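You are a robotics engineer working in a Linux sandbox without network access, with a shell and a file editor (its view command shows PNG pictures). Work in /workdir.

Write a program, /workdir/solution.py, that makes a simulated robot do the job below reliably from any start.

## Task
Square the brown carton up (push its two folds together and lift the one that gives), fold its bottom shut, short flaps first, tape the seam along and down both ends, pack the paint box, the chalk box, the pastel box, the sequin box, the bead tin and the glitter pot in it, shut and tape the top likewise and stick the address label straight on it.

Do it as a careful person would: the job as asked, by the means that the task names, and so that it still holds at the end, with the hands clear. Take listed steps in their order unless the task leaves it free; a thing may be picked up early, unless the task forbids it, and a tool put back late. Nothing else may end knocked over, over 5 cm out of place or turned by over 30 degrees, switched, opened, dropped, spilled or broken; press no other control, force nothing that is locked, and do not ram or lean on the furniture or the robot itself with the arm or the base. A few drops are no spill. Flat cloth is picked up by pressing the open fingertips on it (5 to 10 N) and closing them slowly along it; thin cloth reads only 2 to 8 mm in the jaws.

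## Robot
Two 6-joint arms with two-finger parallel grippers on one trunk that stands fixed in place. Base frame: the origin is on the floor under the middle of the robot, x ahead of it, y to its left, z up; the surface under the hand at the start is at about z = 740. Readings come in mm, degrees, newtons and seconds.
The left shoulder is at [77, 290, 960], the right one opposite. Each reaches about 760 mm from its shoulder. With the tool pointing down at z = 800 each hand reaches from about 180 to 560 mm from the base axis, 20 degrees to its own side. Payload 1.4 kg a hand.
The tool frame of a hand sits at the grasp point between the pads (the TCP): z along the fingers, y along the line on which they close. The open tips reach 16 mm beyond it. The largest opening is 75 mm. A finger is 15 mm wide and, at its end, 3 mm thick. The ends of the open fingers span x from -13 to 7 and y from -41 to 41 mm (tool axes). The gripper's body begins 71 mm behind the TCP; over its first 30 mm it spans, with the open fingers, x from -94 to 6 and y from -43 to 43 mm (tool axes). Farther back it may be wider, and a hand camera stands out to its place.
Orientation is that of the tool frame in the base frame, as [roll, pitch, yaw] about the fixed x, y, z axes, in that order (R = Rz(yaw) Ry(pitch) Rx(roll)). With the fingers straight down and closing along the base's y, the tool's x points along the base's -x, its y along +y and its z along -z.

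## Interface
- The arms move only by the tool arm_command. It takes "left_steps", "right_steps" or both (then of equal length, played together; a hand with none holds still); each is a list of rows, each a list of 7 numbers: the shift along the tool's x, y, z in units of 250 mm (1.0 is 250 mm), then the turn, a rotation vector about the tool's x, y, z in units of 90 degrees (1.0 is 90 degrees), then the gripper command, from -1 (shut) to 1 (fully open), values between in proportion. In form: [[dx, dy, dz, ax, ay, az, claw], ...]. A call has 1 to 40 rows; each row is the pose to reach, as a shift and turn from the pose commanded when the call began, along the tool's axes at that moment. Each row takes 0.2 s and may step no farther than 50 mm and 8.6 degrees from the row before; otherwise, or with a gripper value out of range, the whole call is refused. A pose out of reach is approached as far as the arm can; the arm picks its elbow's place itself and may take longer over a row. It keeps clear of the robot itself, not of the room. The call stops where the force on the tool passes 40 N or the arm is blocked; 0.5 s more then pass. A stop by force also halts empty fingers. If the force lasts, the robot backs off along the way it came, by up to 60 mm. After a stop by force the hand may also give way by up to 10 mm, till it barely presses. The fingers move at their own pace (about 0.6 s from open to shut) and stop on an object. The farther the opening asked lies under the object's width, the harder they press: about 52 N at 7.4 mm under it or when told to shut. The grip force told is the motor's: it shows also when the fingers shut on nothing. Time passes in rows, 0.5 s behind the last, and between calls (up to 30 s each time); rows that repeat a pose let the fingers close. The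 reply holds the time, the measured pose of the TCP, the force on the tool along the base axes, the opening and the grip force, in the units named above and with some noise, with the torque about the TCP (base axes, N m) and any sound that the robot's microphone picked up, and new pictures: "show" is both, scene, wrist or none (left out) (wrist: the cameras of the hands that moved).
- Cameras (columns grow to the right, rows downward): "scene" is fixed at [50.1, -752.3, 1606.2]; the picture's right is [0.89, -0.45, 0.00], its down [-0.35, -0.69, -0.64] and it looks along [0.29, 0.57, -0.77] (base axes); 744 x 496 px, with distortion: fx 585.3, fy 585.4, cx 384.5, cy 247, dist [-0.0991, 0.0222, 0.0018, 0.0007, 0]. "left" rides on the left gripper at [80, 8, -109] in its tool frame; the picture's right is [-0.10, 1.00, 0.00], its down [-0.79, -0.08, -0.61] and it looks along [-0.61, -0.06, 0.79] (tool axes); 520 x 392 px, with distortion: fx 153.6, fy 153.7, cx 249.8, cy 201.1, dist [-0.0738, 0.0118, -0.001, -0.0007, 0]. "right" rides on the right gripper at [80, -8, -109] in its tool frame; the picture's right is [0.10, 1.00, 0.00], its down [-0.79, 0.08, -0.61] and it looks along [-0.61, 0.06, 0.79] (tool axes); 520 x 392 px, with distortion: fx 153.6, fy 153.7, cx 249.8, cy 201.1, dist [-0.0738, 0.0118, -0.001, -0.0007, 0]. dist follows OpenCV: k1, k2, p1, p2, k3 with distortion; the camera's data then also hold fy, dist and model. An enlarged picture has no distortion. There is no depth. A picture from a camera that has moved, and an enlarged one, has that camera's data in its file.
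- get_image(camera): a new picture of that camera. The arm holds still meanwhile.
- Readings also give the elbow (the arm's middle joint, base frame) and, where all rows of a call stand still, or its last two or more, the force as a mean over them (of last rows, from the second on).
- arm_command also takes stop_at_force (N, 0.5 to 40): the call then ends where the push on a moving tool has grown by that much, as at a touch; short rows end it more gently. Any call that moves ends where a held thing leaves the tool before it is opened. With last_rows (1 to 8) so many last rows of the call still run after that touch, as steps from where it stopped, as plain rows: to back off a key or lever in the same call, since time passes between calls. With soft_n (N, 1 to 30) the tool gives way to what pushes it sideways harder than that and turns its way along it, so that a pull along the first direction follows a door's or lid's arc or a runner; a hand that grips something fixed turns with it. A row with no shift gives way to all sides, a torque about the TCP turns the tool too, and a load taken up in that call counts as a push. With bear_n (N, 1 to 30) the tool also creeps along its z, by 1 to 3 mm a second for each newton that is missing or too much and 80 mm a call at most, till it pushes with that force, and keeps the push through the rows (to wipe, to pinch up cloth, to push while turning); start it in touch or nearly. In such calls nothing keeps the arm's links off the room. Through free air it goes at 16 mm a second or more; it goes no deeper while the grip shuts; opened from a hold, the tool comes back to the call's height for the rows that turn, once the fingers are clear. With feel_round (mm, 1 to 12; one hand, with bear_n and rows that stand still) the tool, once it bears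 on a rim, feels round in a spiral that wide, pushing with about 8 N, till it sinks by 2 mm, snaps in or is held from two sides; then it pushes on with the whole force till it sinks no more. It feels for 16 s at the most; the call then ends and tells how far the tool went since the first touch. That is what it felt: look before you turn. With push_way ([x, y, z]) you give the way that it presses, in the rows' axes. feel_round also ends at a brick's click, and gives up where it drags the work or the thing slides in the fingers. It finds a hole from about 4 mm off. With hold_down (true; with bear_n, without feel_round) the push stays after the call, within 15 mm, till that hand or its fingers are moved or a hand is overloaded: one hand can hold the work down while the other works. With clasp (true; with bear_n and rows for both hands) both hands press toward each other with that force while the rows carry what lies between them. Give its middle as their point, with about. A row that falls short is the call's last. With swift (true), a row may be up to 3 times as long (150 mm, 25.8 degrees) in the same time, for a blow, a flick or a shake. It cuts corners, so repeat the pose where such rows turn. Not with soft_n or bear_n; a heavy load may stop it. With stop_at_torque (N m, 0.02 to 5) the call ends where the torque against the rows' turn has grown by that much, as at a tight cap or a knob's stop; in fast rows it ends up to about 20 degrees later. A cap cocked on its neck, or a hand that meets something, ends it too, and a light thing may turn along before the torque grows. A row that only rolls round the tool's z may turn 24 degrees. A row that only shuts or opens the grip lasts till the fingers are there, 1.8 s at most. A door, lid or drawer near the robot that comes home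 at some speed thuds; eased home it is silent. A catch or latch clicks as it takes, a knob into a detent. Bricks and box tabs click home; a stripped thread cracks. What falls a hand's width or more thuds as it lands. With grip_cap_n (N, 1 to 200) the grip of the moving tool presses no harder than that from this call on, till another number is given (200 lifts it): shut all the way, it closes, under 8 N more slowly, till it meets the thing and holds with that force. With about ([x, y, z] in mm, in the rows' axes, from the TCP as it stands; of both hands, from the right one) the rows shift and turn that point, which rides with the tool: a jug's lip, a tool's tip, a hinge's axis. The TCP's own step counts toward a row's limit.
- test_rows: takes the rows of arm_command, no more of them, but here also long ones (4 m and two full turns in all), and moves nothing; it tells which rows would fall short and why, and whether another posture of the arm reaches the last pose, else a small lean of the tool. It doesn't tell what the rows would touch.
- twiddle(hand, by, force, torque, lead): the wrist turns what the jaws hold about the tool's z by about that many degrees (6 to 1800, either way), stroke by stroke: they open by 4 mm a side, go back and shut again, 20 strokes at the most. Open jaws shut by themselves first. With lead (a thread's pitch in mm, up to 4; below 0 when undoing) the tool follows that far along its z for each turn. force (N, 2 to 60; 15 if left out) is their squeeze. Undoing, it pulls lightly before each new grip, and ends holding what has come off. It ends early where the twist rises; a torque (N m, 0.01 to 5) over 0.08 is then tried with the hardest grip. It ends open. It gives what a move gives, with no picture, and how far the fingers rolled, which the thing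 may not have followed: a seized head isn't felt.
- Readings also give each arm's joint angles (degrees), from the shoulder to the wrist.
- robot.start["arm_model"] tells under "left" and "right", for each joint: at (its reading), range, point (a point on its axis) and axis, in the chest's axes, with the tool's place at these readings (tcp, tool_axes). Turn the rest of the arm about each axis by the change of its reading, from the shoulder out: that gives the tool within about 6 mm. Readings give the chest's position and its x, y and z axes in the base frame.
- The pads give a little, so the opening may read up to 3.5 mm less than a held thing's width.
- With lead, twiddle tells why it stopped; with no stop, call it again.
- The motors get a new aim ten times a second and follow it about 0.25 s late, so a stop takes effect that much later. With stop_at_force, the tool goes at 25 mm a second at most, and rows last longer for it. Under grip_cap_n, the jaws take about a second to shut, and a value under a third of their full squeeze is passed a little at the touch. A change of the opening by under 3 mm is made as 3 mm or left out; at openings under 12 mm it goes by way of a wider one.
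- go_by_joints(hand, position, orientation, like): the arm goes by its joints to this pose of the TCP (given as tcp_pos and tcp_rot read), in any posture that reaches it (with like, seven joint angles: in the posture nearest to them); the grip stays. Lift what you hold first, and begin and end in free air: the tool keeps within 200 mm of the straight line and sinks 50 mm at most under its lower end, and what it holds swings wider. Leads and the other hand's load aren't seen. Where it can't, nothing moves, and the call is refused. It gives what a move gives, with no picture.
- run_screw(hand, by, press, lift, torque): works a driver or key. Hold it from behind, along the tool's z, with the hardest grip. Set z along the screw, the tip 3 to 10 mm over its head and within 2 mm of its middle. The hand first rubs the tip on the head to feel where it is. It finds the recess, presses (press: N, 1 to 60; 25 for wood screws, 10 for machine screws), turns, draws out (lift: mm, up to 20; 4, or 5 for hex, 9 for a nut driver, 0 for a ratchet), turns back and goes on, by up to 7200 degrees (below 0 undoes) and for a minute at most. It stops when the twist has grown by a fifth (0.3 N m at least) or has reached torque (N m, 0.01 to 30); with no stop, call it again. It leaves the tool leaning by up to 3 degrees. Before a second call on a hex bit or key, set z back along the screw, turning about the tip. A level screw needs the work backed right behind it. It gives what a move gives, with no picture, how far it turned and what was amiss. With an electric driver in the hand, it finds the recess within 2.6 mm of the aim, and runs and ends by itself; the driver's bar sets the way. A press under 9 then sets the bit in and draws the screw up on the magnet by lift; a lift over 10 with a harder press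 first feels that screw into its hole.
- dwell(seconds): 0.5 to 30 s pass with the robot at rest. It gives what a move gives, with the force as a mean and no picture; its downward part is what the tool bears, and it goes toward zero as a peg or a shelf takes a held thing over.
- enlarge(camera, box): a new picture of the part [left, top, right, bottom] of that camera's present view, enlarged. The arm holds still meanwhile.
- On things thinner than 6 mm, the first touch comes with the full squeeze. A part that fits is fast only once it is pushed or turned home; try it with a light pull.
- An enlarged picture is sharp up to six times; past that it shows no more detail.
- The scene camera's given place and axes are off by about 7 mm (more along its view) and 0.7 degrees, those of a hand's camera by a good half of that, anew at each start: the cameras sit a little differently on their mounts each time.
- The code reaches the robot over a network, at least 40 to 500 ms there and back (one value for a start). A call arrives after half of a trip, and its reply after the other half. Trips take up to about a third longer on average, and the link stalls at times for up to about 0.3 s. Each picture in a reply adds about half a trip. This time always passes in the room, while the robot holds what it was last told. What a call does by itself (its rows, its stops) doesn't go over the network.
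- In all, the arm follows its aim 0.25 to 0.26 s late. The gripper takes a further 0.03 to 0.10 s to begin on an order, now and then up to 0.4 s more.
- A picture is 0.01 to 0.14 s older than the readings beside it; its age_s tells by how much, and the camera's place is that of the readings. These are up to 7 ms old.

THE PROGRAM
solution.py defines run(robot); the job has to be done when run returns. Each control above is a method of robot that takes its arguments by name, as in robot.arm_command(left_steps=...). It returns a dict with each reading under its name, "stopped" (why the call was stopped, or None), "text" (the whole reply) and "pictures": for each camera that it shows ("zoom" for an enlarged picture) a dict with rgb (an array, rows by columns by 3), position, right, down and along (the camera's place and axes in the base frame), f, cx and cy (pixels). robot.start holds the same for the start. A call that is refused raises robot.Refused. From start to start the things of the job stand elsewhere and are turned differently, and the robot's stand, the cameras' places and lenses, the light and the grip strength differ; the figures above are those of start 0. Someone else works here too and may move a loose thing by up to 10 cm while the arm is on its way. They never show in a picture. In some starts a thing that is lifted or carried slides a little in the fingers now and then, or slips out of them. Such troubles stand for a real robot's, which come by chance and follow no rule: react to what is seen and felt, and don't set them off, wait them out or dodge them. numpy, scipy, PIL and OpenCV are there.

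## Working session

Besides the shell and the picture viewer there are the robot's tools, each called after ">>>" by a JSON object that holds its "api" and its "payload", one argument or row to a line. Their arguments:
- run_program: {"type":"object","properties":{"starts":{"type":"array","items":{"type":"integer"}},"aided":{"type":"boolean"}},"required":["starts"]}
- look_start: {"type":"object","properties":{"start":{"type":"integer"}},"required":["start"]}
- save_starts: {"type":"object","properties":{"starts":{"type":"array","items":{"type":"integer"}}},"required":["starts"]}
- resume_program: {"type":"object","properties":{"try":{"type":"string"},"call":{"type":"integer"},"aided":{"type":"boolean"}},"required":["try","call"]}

Start 0 reads:
t: 0.0
left_tcp_pos: [313.8, 119.9, 988.9]
left_tcp_rot: [179.8, 0.7, 179.9]
left_wrist_force: [0.3, 0.6, 0.4]
left_ft_torque: [-0.03, -0.01, 0.0]
left_opening: 75.0
left_grasp_force: 0.1
left_joint angles: [31.4, 16.3, 0.0, 83.8, 79.4, 90.5, 31.4]
left_elbow: [140.1, 250.9, 1213.0]
right_tcp_pos: [311.2, -118.5, 955.4]
right_tcp_rot: [179.7, -0.3, 180.0]
right_wrist_force: [-0.7, 0.2, 0.4]
right_ft_torque: [-0.04, 0.01, 0.0]
right_opening: 75.0
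right_grasp_force: 0.1
right_joint angles: [31.4, 16.5, 0.0, 91.2, 72.3, 89.6, 31.4]
right_elbow: [141.2, -250.0, 1212.9]
chest position: [0.0, -0.0, 959.9]
chest axes: [[1.0, 0.0, 0.0], [0.0, 1.0, 0.0], [0.0, 0.0, 1.0]]
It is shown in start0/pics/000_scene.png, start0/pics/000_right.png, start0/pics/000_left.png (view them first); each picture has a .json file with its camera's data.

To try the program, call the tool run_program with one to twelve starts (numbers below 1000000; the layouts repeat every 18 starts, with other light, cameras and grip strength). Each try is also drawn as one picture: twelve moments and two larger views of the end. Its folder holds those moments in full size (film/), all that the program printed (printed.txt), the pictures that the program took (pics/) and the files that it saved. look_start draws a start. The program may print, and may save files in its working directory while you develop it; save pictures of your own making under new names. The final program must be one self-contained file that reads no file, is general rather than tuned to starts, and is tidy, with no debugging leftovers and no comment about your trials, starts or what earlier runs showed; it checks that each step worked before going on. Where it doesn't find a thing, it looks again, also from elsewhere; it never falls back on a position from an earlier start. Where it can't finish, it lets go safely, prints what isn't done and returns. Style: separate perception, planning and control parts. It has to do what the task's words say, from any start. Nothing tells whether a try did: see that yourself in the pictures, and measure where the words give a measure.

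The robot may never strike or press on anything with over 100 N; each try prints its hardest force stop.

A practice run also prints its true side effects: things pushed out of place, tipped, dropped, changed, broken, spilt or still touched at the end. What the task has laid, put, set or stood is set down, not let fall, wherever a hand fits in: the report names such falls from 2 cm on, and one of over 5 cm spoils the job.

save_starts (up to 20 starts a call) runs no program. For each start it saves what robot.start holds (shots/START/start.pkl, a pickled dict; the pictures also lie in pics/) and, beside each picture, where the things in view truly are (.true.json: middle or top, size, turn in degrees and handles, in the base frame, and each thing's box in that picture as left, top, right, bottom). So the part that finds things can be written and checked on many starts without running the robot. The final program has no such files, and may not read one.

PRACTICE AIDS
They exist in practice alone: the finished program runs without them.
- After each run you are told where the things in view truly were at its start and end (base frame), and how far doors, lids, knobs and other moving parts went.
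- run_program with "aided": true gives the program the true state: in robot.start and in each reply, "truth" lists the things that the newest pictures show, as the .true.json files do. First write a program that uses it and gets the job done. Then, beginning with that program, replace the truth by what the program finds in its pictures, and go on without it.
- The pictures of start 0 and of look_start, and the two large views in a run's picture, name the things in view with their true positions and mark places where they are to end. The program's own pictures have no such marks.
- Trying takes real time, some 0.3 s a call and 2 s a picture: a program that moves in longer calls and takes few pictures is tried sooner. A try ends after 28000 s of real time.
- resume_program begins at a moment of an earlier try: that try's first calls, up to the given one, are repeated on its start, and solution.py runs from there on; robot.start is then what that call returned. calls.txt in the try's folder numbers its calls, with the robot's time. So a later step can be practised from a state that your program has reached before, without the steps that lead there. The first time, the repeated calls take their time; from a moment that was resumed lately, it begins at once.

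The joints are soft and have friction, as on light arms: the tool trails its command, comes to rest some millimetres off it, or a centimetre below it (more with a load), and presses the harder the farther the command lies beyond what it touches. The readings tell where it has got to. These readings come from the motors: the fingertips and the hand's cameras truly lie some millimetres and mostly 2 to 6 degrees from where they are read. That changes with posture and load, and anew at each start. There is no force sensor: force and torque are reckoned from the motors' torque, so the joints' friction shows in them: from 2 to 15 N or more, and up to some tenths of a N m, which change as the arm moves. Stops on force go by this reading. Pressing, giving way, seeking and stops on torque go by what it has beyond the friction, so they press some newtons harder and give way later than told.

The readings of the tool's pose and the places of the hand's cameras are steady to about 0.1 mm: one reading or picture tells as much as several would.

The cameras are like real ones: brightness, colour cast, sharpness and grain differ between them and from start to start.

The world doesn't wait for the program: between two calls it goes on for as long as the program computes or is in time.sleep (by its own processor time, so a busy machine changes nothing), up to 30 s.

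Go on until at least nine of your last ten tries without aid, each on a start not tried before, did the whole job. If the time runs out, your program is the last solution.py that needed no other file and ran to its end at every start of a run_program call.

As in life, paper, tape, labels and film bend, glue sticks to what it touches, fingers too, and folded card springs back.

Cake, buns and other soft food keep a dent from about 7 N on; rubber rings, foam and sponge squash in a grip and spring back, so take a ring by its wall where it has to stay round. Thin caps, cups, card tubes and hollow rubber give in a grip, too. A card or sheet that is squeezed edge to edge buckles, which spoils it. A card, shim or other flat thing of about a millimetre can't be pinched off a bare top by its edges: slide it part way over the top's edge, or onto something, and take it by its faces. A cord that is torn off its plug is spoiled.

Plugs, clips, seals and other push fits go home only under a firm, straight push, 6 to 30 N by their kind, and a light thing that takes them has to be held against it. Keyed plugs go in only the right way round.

```bash
cd /workdir; ls -laR . | head -50; nproc; free -g; python3 -V; pip list 2>/dev/null
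```

```text
.:
total 16
drwxr-xr-x  4 agent agent 4096 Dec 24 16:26 .
drwxr-xr-x 22 root  root  4096 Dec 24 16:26 ..
drwxr-xr-x  2 agent agent 4096 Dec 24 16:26 pics
drwxr-xr-x  3 agent agent 4096 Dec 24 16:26 start0

./pics:
total 8
drwxr-xr-x 2 agent agent 4096 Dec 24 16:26 .
drwxr-xr-x 4 agent agent 4096 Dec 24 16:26 ..

./start0:
total 12
drwxr-xr-x 3 agent agent 4096 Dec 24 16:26 .
drwxr-xr-x 4 agent agent 4096 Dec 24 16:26 ..
drwxr-xr-x 2 agent agent 4096 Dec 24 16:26 pics

./start0/pics:
total 1168
drwxr-xr-x 2 agent agent   4096 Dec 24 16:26 .
drwxr-xr-x 3 agent agent   4096 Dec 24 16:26 ..
-rw-r--r-- 1 agent agent    274 Jan  1  1970 000_left.json
-rw-r--r-- 1 agent agent 286754 Jan  1  1970 000_left.png
-rw-r--r-- 1 agent agent    275 Jan  1  1970 000_right.json
-rw-r--r-- 1 agent agent 301719 Jan  1  1970 000_right.png
-rw-r--r-- 1 agent agent    274 Jan  1  1970 000_scene.json
-rw-r--r-- 1 agent agent 580292 Jan  1  1970 000_scene.png
2
               total        used        free      shared  buff/cache   available
Mem:               3           0           3           0           0           3
Swap:              0           0           0
Python 3.13.15
```

View /workdir/start0/pics/000_scene.png

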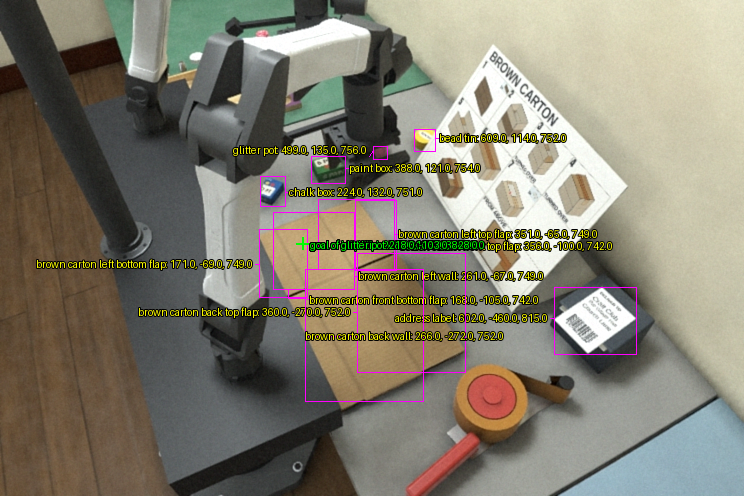

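View /workdir/start0/pics/000_left.png

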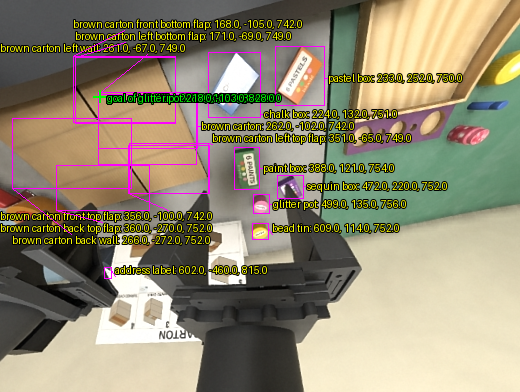

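View /workdir/start0/pics/000_right.png

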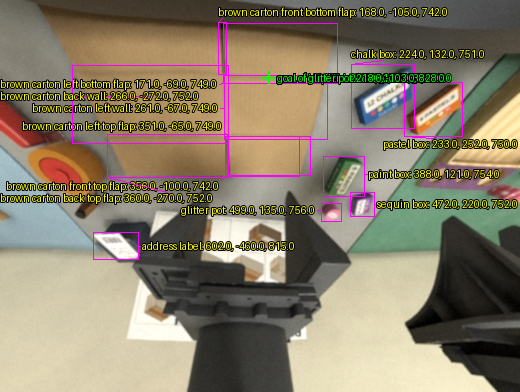

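>>> {"api": "save_starts", "payload": {
  "starts": [0,1,2,3,4,5,6,7,8,9,10,11,12,13,14,15,16,17]
}}

```text
shots/0: start.pkl, pics/000_scene.true.json, pics/000_right.true.json, pics/000_left.true.json
shots/1: start.pkl, pics/000_scene.true.json, pics/000_right.true.json, pics/000_left.true.json
shots/2: start.pkl, pics/000_scene.true.json, pics/000_right.true.json, pics/000_left.true.json
shots/3: start.pkl, pics/000_scene.true.json, pics/000_right.true.json, pics/000_left.true.json
shots/4: start.pkl, pics/000_scene.true.json, pics/000_right.true.json, pics/000_left.true.json
shots/5: start.pkl, pics/000_scene.true.json, pics/000_right.true.json, pics/000_left.true.json
shots/6: start.pkl, pics/000_scene.true.json, pics/000_right.true.json, pics/000_left.true.json
shots/7: start.pkl, pics/000_scene.true.json, pics/000_right.true.json, pics/000_left.true.json
shots/8: start.pkl, pics/000_scene.true.json, pics/000_right.true.json, pics/000_left.true.json
shots/9: start.pkl, pics/000_scene.true.json, pics/000_right.true.json, pics/000_left.true.json
shots/10: start.pkl, pics/000_scene.true.json, pics/000_right.true.json, pics/000_left.true.json
shots/11: start.pkl, pics/000_scene.true.json, pics/000_right.true.json, pics/000_left.true.json
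shots/12: start.pkl, pics/000_scene.true.json, pics/000_right.true.json, pics/000_left.true.json
shots/13: start.pkl, pics/000_scene.true.json, pics/000_right.true.json, pics/000_left.true.json
shots/14: start.pkl, pics/000_scene.true.json, pics/000_right.true.json, pics/000_left.true.json
shots/15: start.pkl, pics/000_scene.true.json, pics/000_right.true.json, pics/000_left.true.json
shots/16: start.pkl, pics/000_scene.true.json, pics/000_right.true.json, pics/000_left.true.json
shots/17: start.pkl, pics/000_scene.true.json, pics/000_right.true.json, pics/000_left.true.json
```

```bash
cd /workdir; ls -R shots | head -30; cat start0/pics/*.json; python3 -c "import numpy, scipy, cv2, PIL; print(numpy.__version__, scipy.__version__, cv2.__version__, PIL.__version__)"; python3 -c "import matplotlib; print(matplotlib.__version__)"; python3 -c "import mujoco"
```

```text
shots:
0
1
10
11
12
13
14
15
16
17
2
3
4
5
6
7
8
9

shots/0:
pics
start.pkl

shots/0/pics:
000_left.json
000_left.png
000_left.true.json
000_right.json
000_right.png
{"position": [232.8, 126.2, 1097.5], "right": [0.0992, 0.995, 0.0031], "down": [0.7798, -0.0797, 0.6209], "along": [0.618, -0.0592, -0.7839], "f": 153.6, "cx": 249.8, "cy": 201.1, "fy": 153.7, "dist": [-0.0738, 0.0118, -0.001, -0.0007, 0], "model": "radial", "age_s": 0.037}{"position": [231.2, -127.9, 1064.8], "right": [-0.0973, 0.9953, 0.0054], "down": [0.7907, 0.074, 0.6077], "along": [0.6044, 0.0635, -0.7942], "f": 153.6, "cx": 249.8, "cy": 201.1, "fy": 153.7, "dist": [-0.0738, 0.0118, -0.001, -0.0007, 0], "model": "radial", "age_s": 0.053}{"position": [50.1, -752.3, 1606.2], "right": [0.8929, -0.4502, 0.0], "down": [-0.3463, -0.6869, -0.6389], "along": [0.2876, 0.5705, -0.7693], "f": 585.3, "cx": 384.5, "cy": 247.0, "fy": 585.4, "dist": [-0.0991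, 0.0222, 0.0018, 0.0007, 0], "model": "radial", "age_s": 0.063}2.3.5 1.16.1 4.12.0 12.3.0Traceback (most recent call last):
  File "<string>", line 1, in <module>
    import matplotlib; print(matplotlib.__version__)
    ^^^^^^^^^^^^^^^^^
ModuleNotFoundError: No module named 'matplotlib'
```

```bash
cd /workdir; cat shots/0/pics/000_scene.true.json; echo; python3 -c "
import pickle
s=pickle.load(open('shots/0/start.pkl','rb'))
for k,v in s.items():
    if k=='pictures':
        for c,p in v.items(): print(c,{a:(b if a!='rgb' else b.shape) for a,b in p.items()})
    else: print(k,v)
"
```

```text
{"time_s": 0.0, "things": [{"name": "brown carton", "centre": [262.0, -102.0, 742.0], "size": [240.0, 101.0, 4.0], "yaw": -89.0, "tilt": 0, "foot_top_z": [740.0, 743.0]}, {"name": "paint box", "centre": [388.0, 121.0, 754.0], "size": [90.0, 45.0, 28.0], "yaw": -3.0, "tilt": 0, "foot_top_z": [740.0, 768.0], "box": [311, 156, 345, 183]}, {"name": "brown carton inside", "top": [218.0, -103.0, 828.0], "size": [228.0, 158.0], "yaw": -89.0}, {"name": "chalk box", "centre": [224.0, 132.0, 751.0], "size": [85.0, 52.0, 22.0], "yaw": 129.0, "tilt": 0, "foot_top_z": [740.0, 762.0], "box": [260, 176, 285, 206]}, {"name": "pastel box", "centre": [233.0, 252.0, 750.0], "size": [75.0, 48.0, 20.0], "yaw": 140.0, "tilt": 0, "foot_top_z": [740.0, 760.0]}, {"name": "sequin box", "centre": [472.0, 220.0, 752.0], "size": [60.0, 45.0, 24.0], "yaw": -160.0, "tilt": 0, "foot_top_z": [740.0, 764.0]}, {"name": "bead tin", "centre": [609.0, 114.0, 752.0], "size": [52.0, 52.0, 24.0], "yaw": 107.0, "tilt": 0, "foot_top_z": [740.0, 764.0], "box": [414, 129, 435, 151]}, {"name": "glitter pot", "centre": [499.0, 135.0, 756.0], "size": [42.0, 42.0, 32.0], "yaw": 63.0, "tilt": 0, "foot_top_z": [740.0, 772.0], "box":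 [373, 146, 387, 159]}, {"name": "address label", "centre": [602.0, -460.0, 815.0], "size": [76.0, 114.0, 0.0], "yaw": -83.0, "tilt": 0, "foot_top_z": [814.0, 816.0], "box": [554, 287, 636, 354]}, {"name": "brown carton left top flap", "centre": [351.0, -65.0, 749.0], "handles": [[386.0, -64.0, 749.0]], "moves": "turns", "axis": [-0.02, 1.0, -0.03], "pivot": [308.0, -66.0, 749.0], "now": 0.0, "shut_open": [90.0, 0.0], "box": [318, 199, 394, 269]}, {"name": "brown carton left wall", "centre": [261.0, -67.0, 749.0], "moves": "turns", "axis": [-1.0, -0.02, 0.0], "pivot": [263.0, -152.0, 750.0], "now": 2.0, "shut_open": [90.0, 0.0], "box": [273, 212, 354, 289]}, {"name": "brown carton front top flap", "centre": [356.0, -100.0, 742.0], "handles": [[391.0, -99.0, 742.0]], "moves": "turns", "axis": [0.02, -1.0, 0.0], "pivot": [313.0, -101.0, 742.0], "now": 0.0, "shut_open": [90.0, 0.0], "box": [355, 200, 396, 270]}, {"name": "brown carton left bottom flap", "centre": [171.0, -69.0, 749.0], "handles": [[137.0, -98.0, 750.0]], "moves": "turns", "axis": [0.02, -1.0, 0.03], "pivot": [215.0, -68.0, 749.0], "now": 0.0, "shut_open": [90.0, 0.0], "box": [259, 229, 307, 297]}, {"name": "brown carton front bottom flap", "centre": [168.0, -105.0, 742.0], "handles": [[133.0, -66.0, 742.0]], "moves": "turns", "axis": [-0.02, 1.0, 0.0], "pivot": [211.0, -104.0, 742.0], "now": 0.0, "shut_open": [90.0, 0.0], "box": [288, 289, 305, 298]}, {"name": "brown carton back top flap", "centre": [360.0, -270.0, 752.0], "handles": [[395.0, -269.0, 752.0]], "moves": "turns", "axis": [-0.02, 1.0, 0.0], "pivot": [317.0, -271.0, 752.0], "now": 0.0, "shut_open": [90.0, 0.0], "box": [357, 253, 465, 372]}, {"name": "brown carton back wall", "centre": [266.0, -272.0, 752.0], "moves": "turns", "axis": [-1.0, -0.02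, 0.0], "pivot": [269.0, -392.0, 750.0], "now": 178.0, "shut_open": [90.0, 0.0], "box": [305, 269, 423, 401]}]}
stopped None
text t: 0.0
left_tcp_pos: [313.8, 119.9, 988.9]
left_tcp_rot: [179.8, 0.7, 179.9]
left_wrist_force: [0.3, 0.6, 0.4]
left_ft_torque: [-0.03, -0.01, 0.0]
left_opening: 75.0
left_grasp_force: 0.1
left_joint angles: [31.4, 16.3, 0.0, 83.8, 79.4, 90.5, 31.4]
left_elbow: [140.1, 250.9, 1213.0]
right_tcp_pos: [311.2, -118.5, 955.4]
right_tcp_rot: [179.7, -0.3, 180.0]
right_wrist_force: [-0.7, 0.2, 0.4]
right_ft_torque: [-0.04, 0.01, 0.0]
right_opening: 75.0
right_grasp_force: 0.1
right_joint angles: [31.4, 16.5, 0.0, 91.2, 72.3, 89.6, 31.4]
right_elbow: [141.2, -250.0, 1212.9]
chest position: [0.0, -0.0, 959.9]
chest axes: [[1.0, 0.0, 0.0], [0.0, 1.0, 0.0], [0.0, 0.0, 1.0]]
t 0.0
left_tcp_pos [313.8, 119.9, 988.9]
left_tcp_rot [179.8, 0.7, 179.9]
left_wrist_force [0.3, 0.6, 0.4]
left_ft_torque [-0.03, -0.01, 0.0]
left_opening 75.0
left_grasp_force 0.1
left_joint angles [31.4, 16.3, 0.0, 83.8, 79.4, 90.5, 31.4]
left_elbow [140.1, 250.9, 1213.0]
right_tcp_pos [311.2, -118.5, 955.4]
right_tcp_rot [179.7, -0.3, 180.0]
right_wrist_force [-0.7, 0.2, 0.4]
right_ft_torque [-0.04, 0.01, 0.0]
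right_opening 75.0
right_grasp_force 0.1
right_joint angles [31.4, 16.5, 0.0, 91.2, 72.3, 89.6, 31.4]
right_elbow [141.2, -250.0, 1212.9]
chest position [0.0, -0.0, 959.9]
chest axes [[1.0, 0.0, 0.0], [0.0, 1.0, 0.0], [0.0, 0.0, 1.0]]
scene {'position': array([  50.1, -752.3, 1606.2]), 'right': array([ 0.8929, -0.4502,  0.    ]), 'down': array([-0.3463, -0.6869, -0.6389]), 'along': array([ 0.2876,  0.5705, -0.7693]), 'f': 585.3, 'cx': 384.5, 'cy': 247.0, 'fy': 585.4, 'dist': array([-0.0991,  0.0222,  0.0018,  0.0007,  0.    ]), 'model': 'radial', 'age_s': 0.063, 'rgb': (496, 744, 3)}
right {'position': array([ 231.2, -127.9, 1064.8]), 'right': array([-0.0973,  0.9953,  0.0054]), 'down': array([0.7907, 0.074 , 0.6077]), 'along': array([ 0.6044,  0.0635, -0.7942]), 'f': 153.6, 'cx': 249.8, 'cy': 201.1, 'fy': 153.7, 'dist': array([-0.0738,  0.0118, -0.001 , -0.0007,  0.    ]), 'model': 'radial', 'age_s': 0.053, 'rgb': (392, 520, 3)}
left {'position': array([ 232.8,  126.2, 1097.5]), 'right': array([0.0992, 0.995 , 0.0031]), 'down': array([ 0.7798, -0.0797,  0.6209]), 'along': array([ 0.618 , -0.0592, -0.7839]), 'f': 153.6, 'cx': 249.8, 'cy': 201.1, 'fy': 153.7, 'dist': array([-0.0738,  0.0118, -0.001 , -0.0007,  0.    ]), 'model': 'radial', 'age_s': 0.037, 'rgb': (392, 520, 3)}
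arm_model {'left': {'at': [31.41, 16.27, 0.0, 83.76, 79.44, 90.5, 31.36], 'range': [[-148.0, 173.0], [-88.0, 118.0], [0.0, 0.0], [2.0, 175.0], [-88.0, 88.0], [2.0, 178.0], [-118.0, 118.0]], 'point': [[60.0, 300.0, -40.9], [77.1, 289.6, 0.0], [77.1, 289.6, 0.0], [140.2, 251.0, 253.4], [355.0, 119.8, 269.8], [389.3, 98.9, 196.2], [356.0, 119.6, 160.5]], 'axis': [[0.0, 0.0, -1.0], [0.5212, 0.8535, 0.0], [0.0, 0.0, 0.0], [0.5212, 0.8535, 0.0], [0.5212, 0.8535, 0.0], [0.8534, -0.5212, 0.0091], [-0.0123, -0.0026, 0.9999]], 'slides': [False, False, False, False, False, False, False], 'tcp': [313.7, 120.0, 29.0], 'tool_axes': [[-0.9999, 0.001, -0.0123], [0.0009, 1.0, 0.0026], [0.0123, 0.0026, -0.9999]]}, 'right': {'at': [31.37, 16.55, 0.0, 91.2, 72.32, 89.58, 31.35], 'range': [[-148.0, 173.0], [-88.0, 118.0], [0.0, 0.0], [2.0, 175.0], [-88.0, 88.0], [2.0, 178.0], [-118.0, 118.0]], 'point': [[60.0, -300.0, -40.9], [77.1, -289.6, 0.0], [77.1, -289.6, 0.0], [141.3, -250.4, 253.1], [356.1, -119.4, 235.5], [389.8, -98.9, 161.5], [355.9, -119.3, 126.2]], 'axis': [[0.0, 0.0, 1.0], [-0.5206, 0.8538, 0.0], [0.0, 0.0, 0.0], [-0.5206, 0.8538, 0.0], [-0.5206, 0.8538, 0.0], [-0.8538, -0.5206, 0.0013], [-0.005, 0.0056, -1.0]], 'slides': [False, False, False, False, False, False, False], 'tcp': [311.2, -118.6, -4.6], 'tool_axes': [[-1.0, -0.0004, 0.005], [-0.0003, 1.0, 0.0056], [-0.005, 0.0056, -1.0]]}}
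```

```bash
cd /workdir; mkdir -p tmp; python3 -c "
import cv2, numpy as np
for k in range(3):
    ims=[cv2.imread(f'shots/{i}/pics/000_scene.png') for i in range(6*k,6*k+6)]
    for j,im in enumerate(ims): cv2.putText(im,str(6*k+j),(10,30),0,1,(0,255,255),2)
    print([i.shape for i in ims])
    cv2.imwrite(f'tmp/m{k}.png',np.vstack([np.hstack(ims[r*2:r*2+2]) for r in range(3)]))
"
```

```text
[(496, 744, 3), (496, 744, 3), (496, 744, 3), (496, 744, 3), (496, 744, 3), (496, 744, 3)]
[(496, 744, 3), (496, 744, 3), (496, 744, 3), (496, 744, 3), (496, 744, 3), (496, 744, 3)]
[(496, 744, 3), (496, 744, 3), (496, 744, 3), (496, 744, 3), (496, 744, 3), (496, 744, 3)]
```

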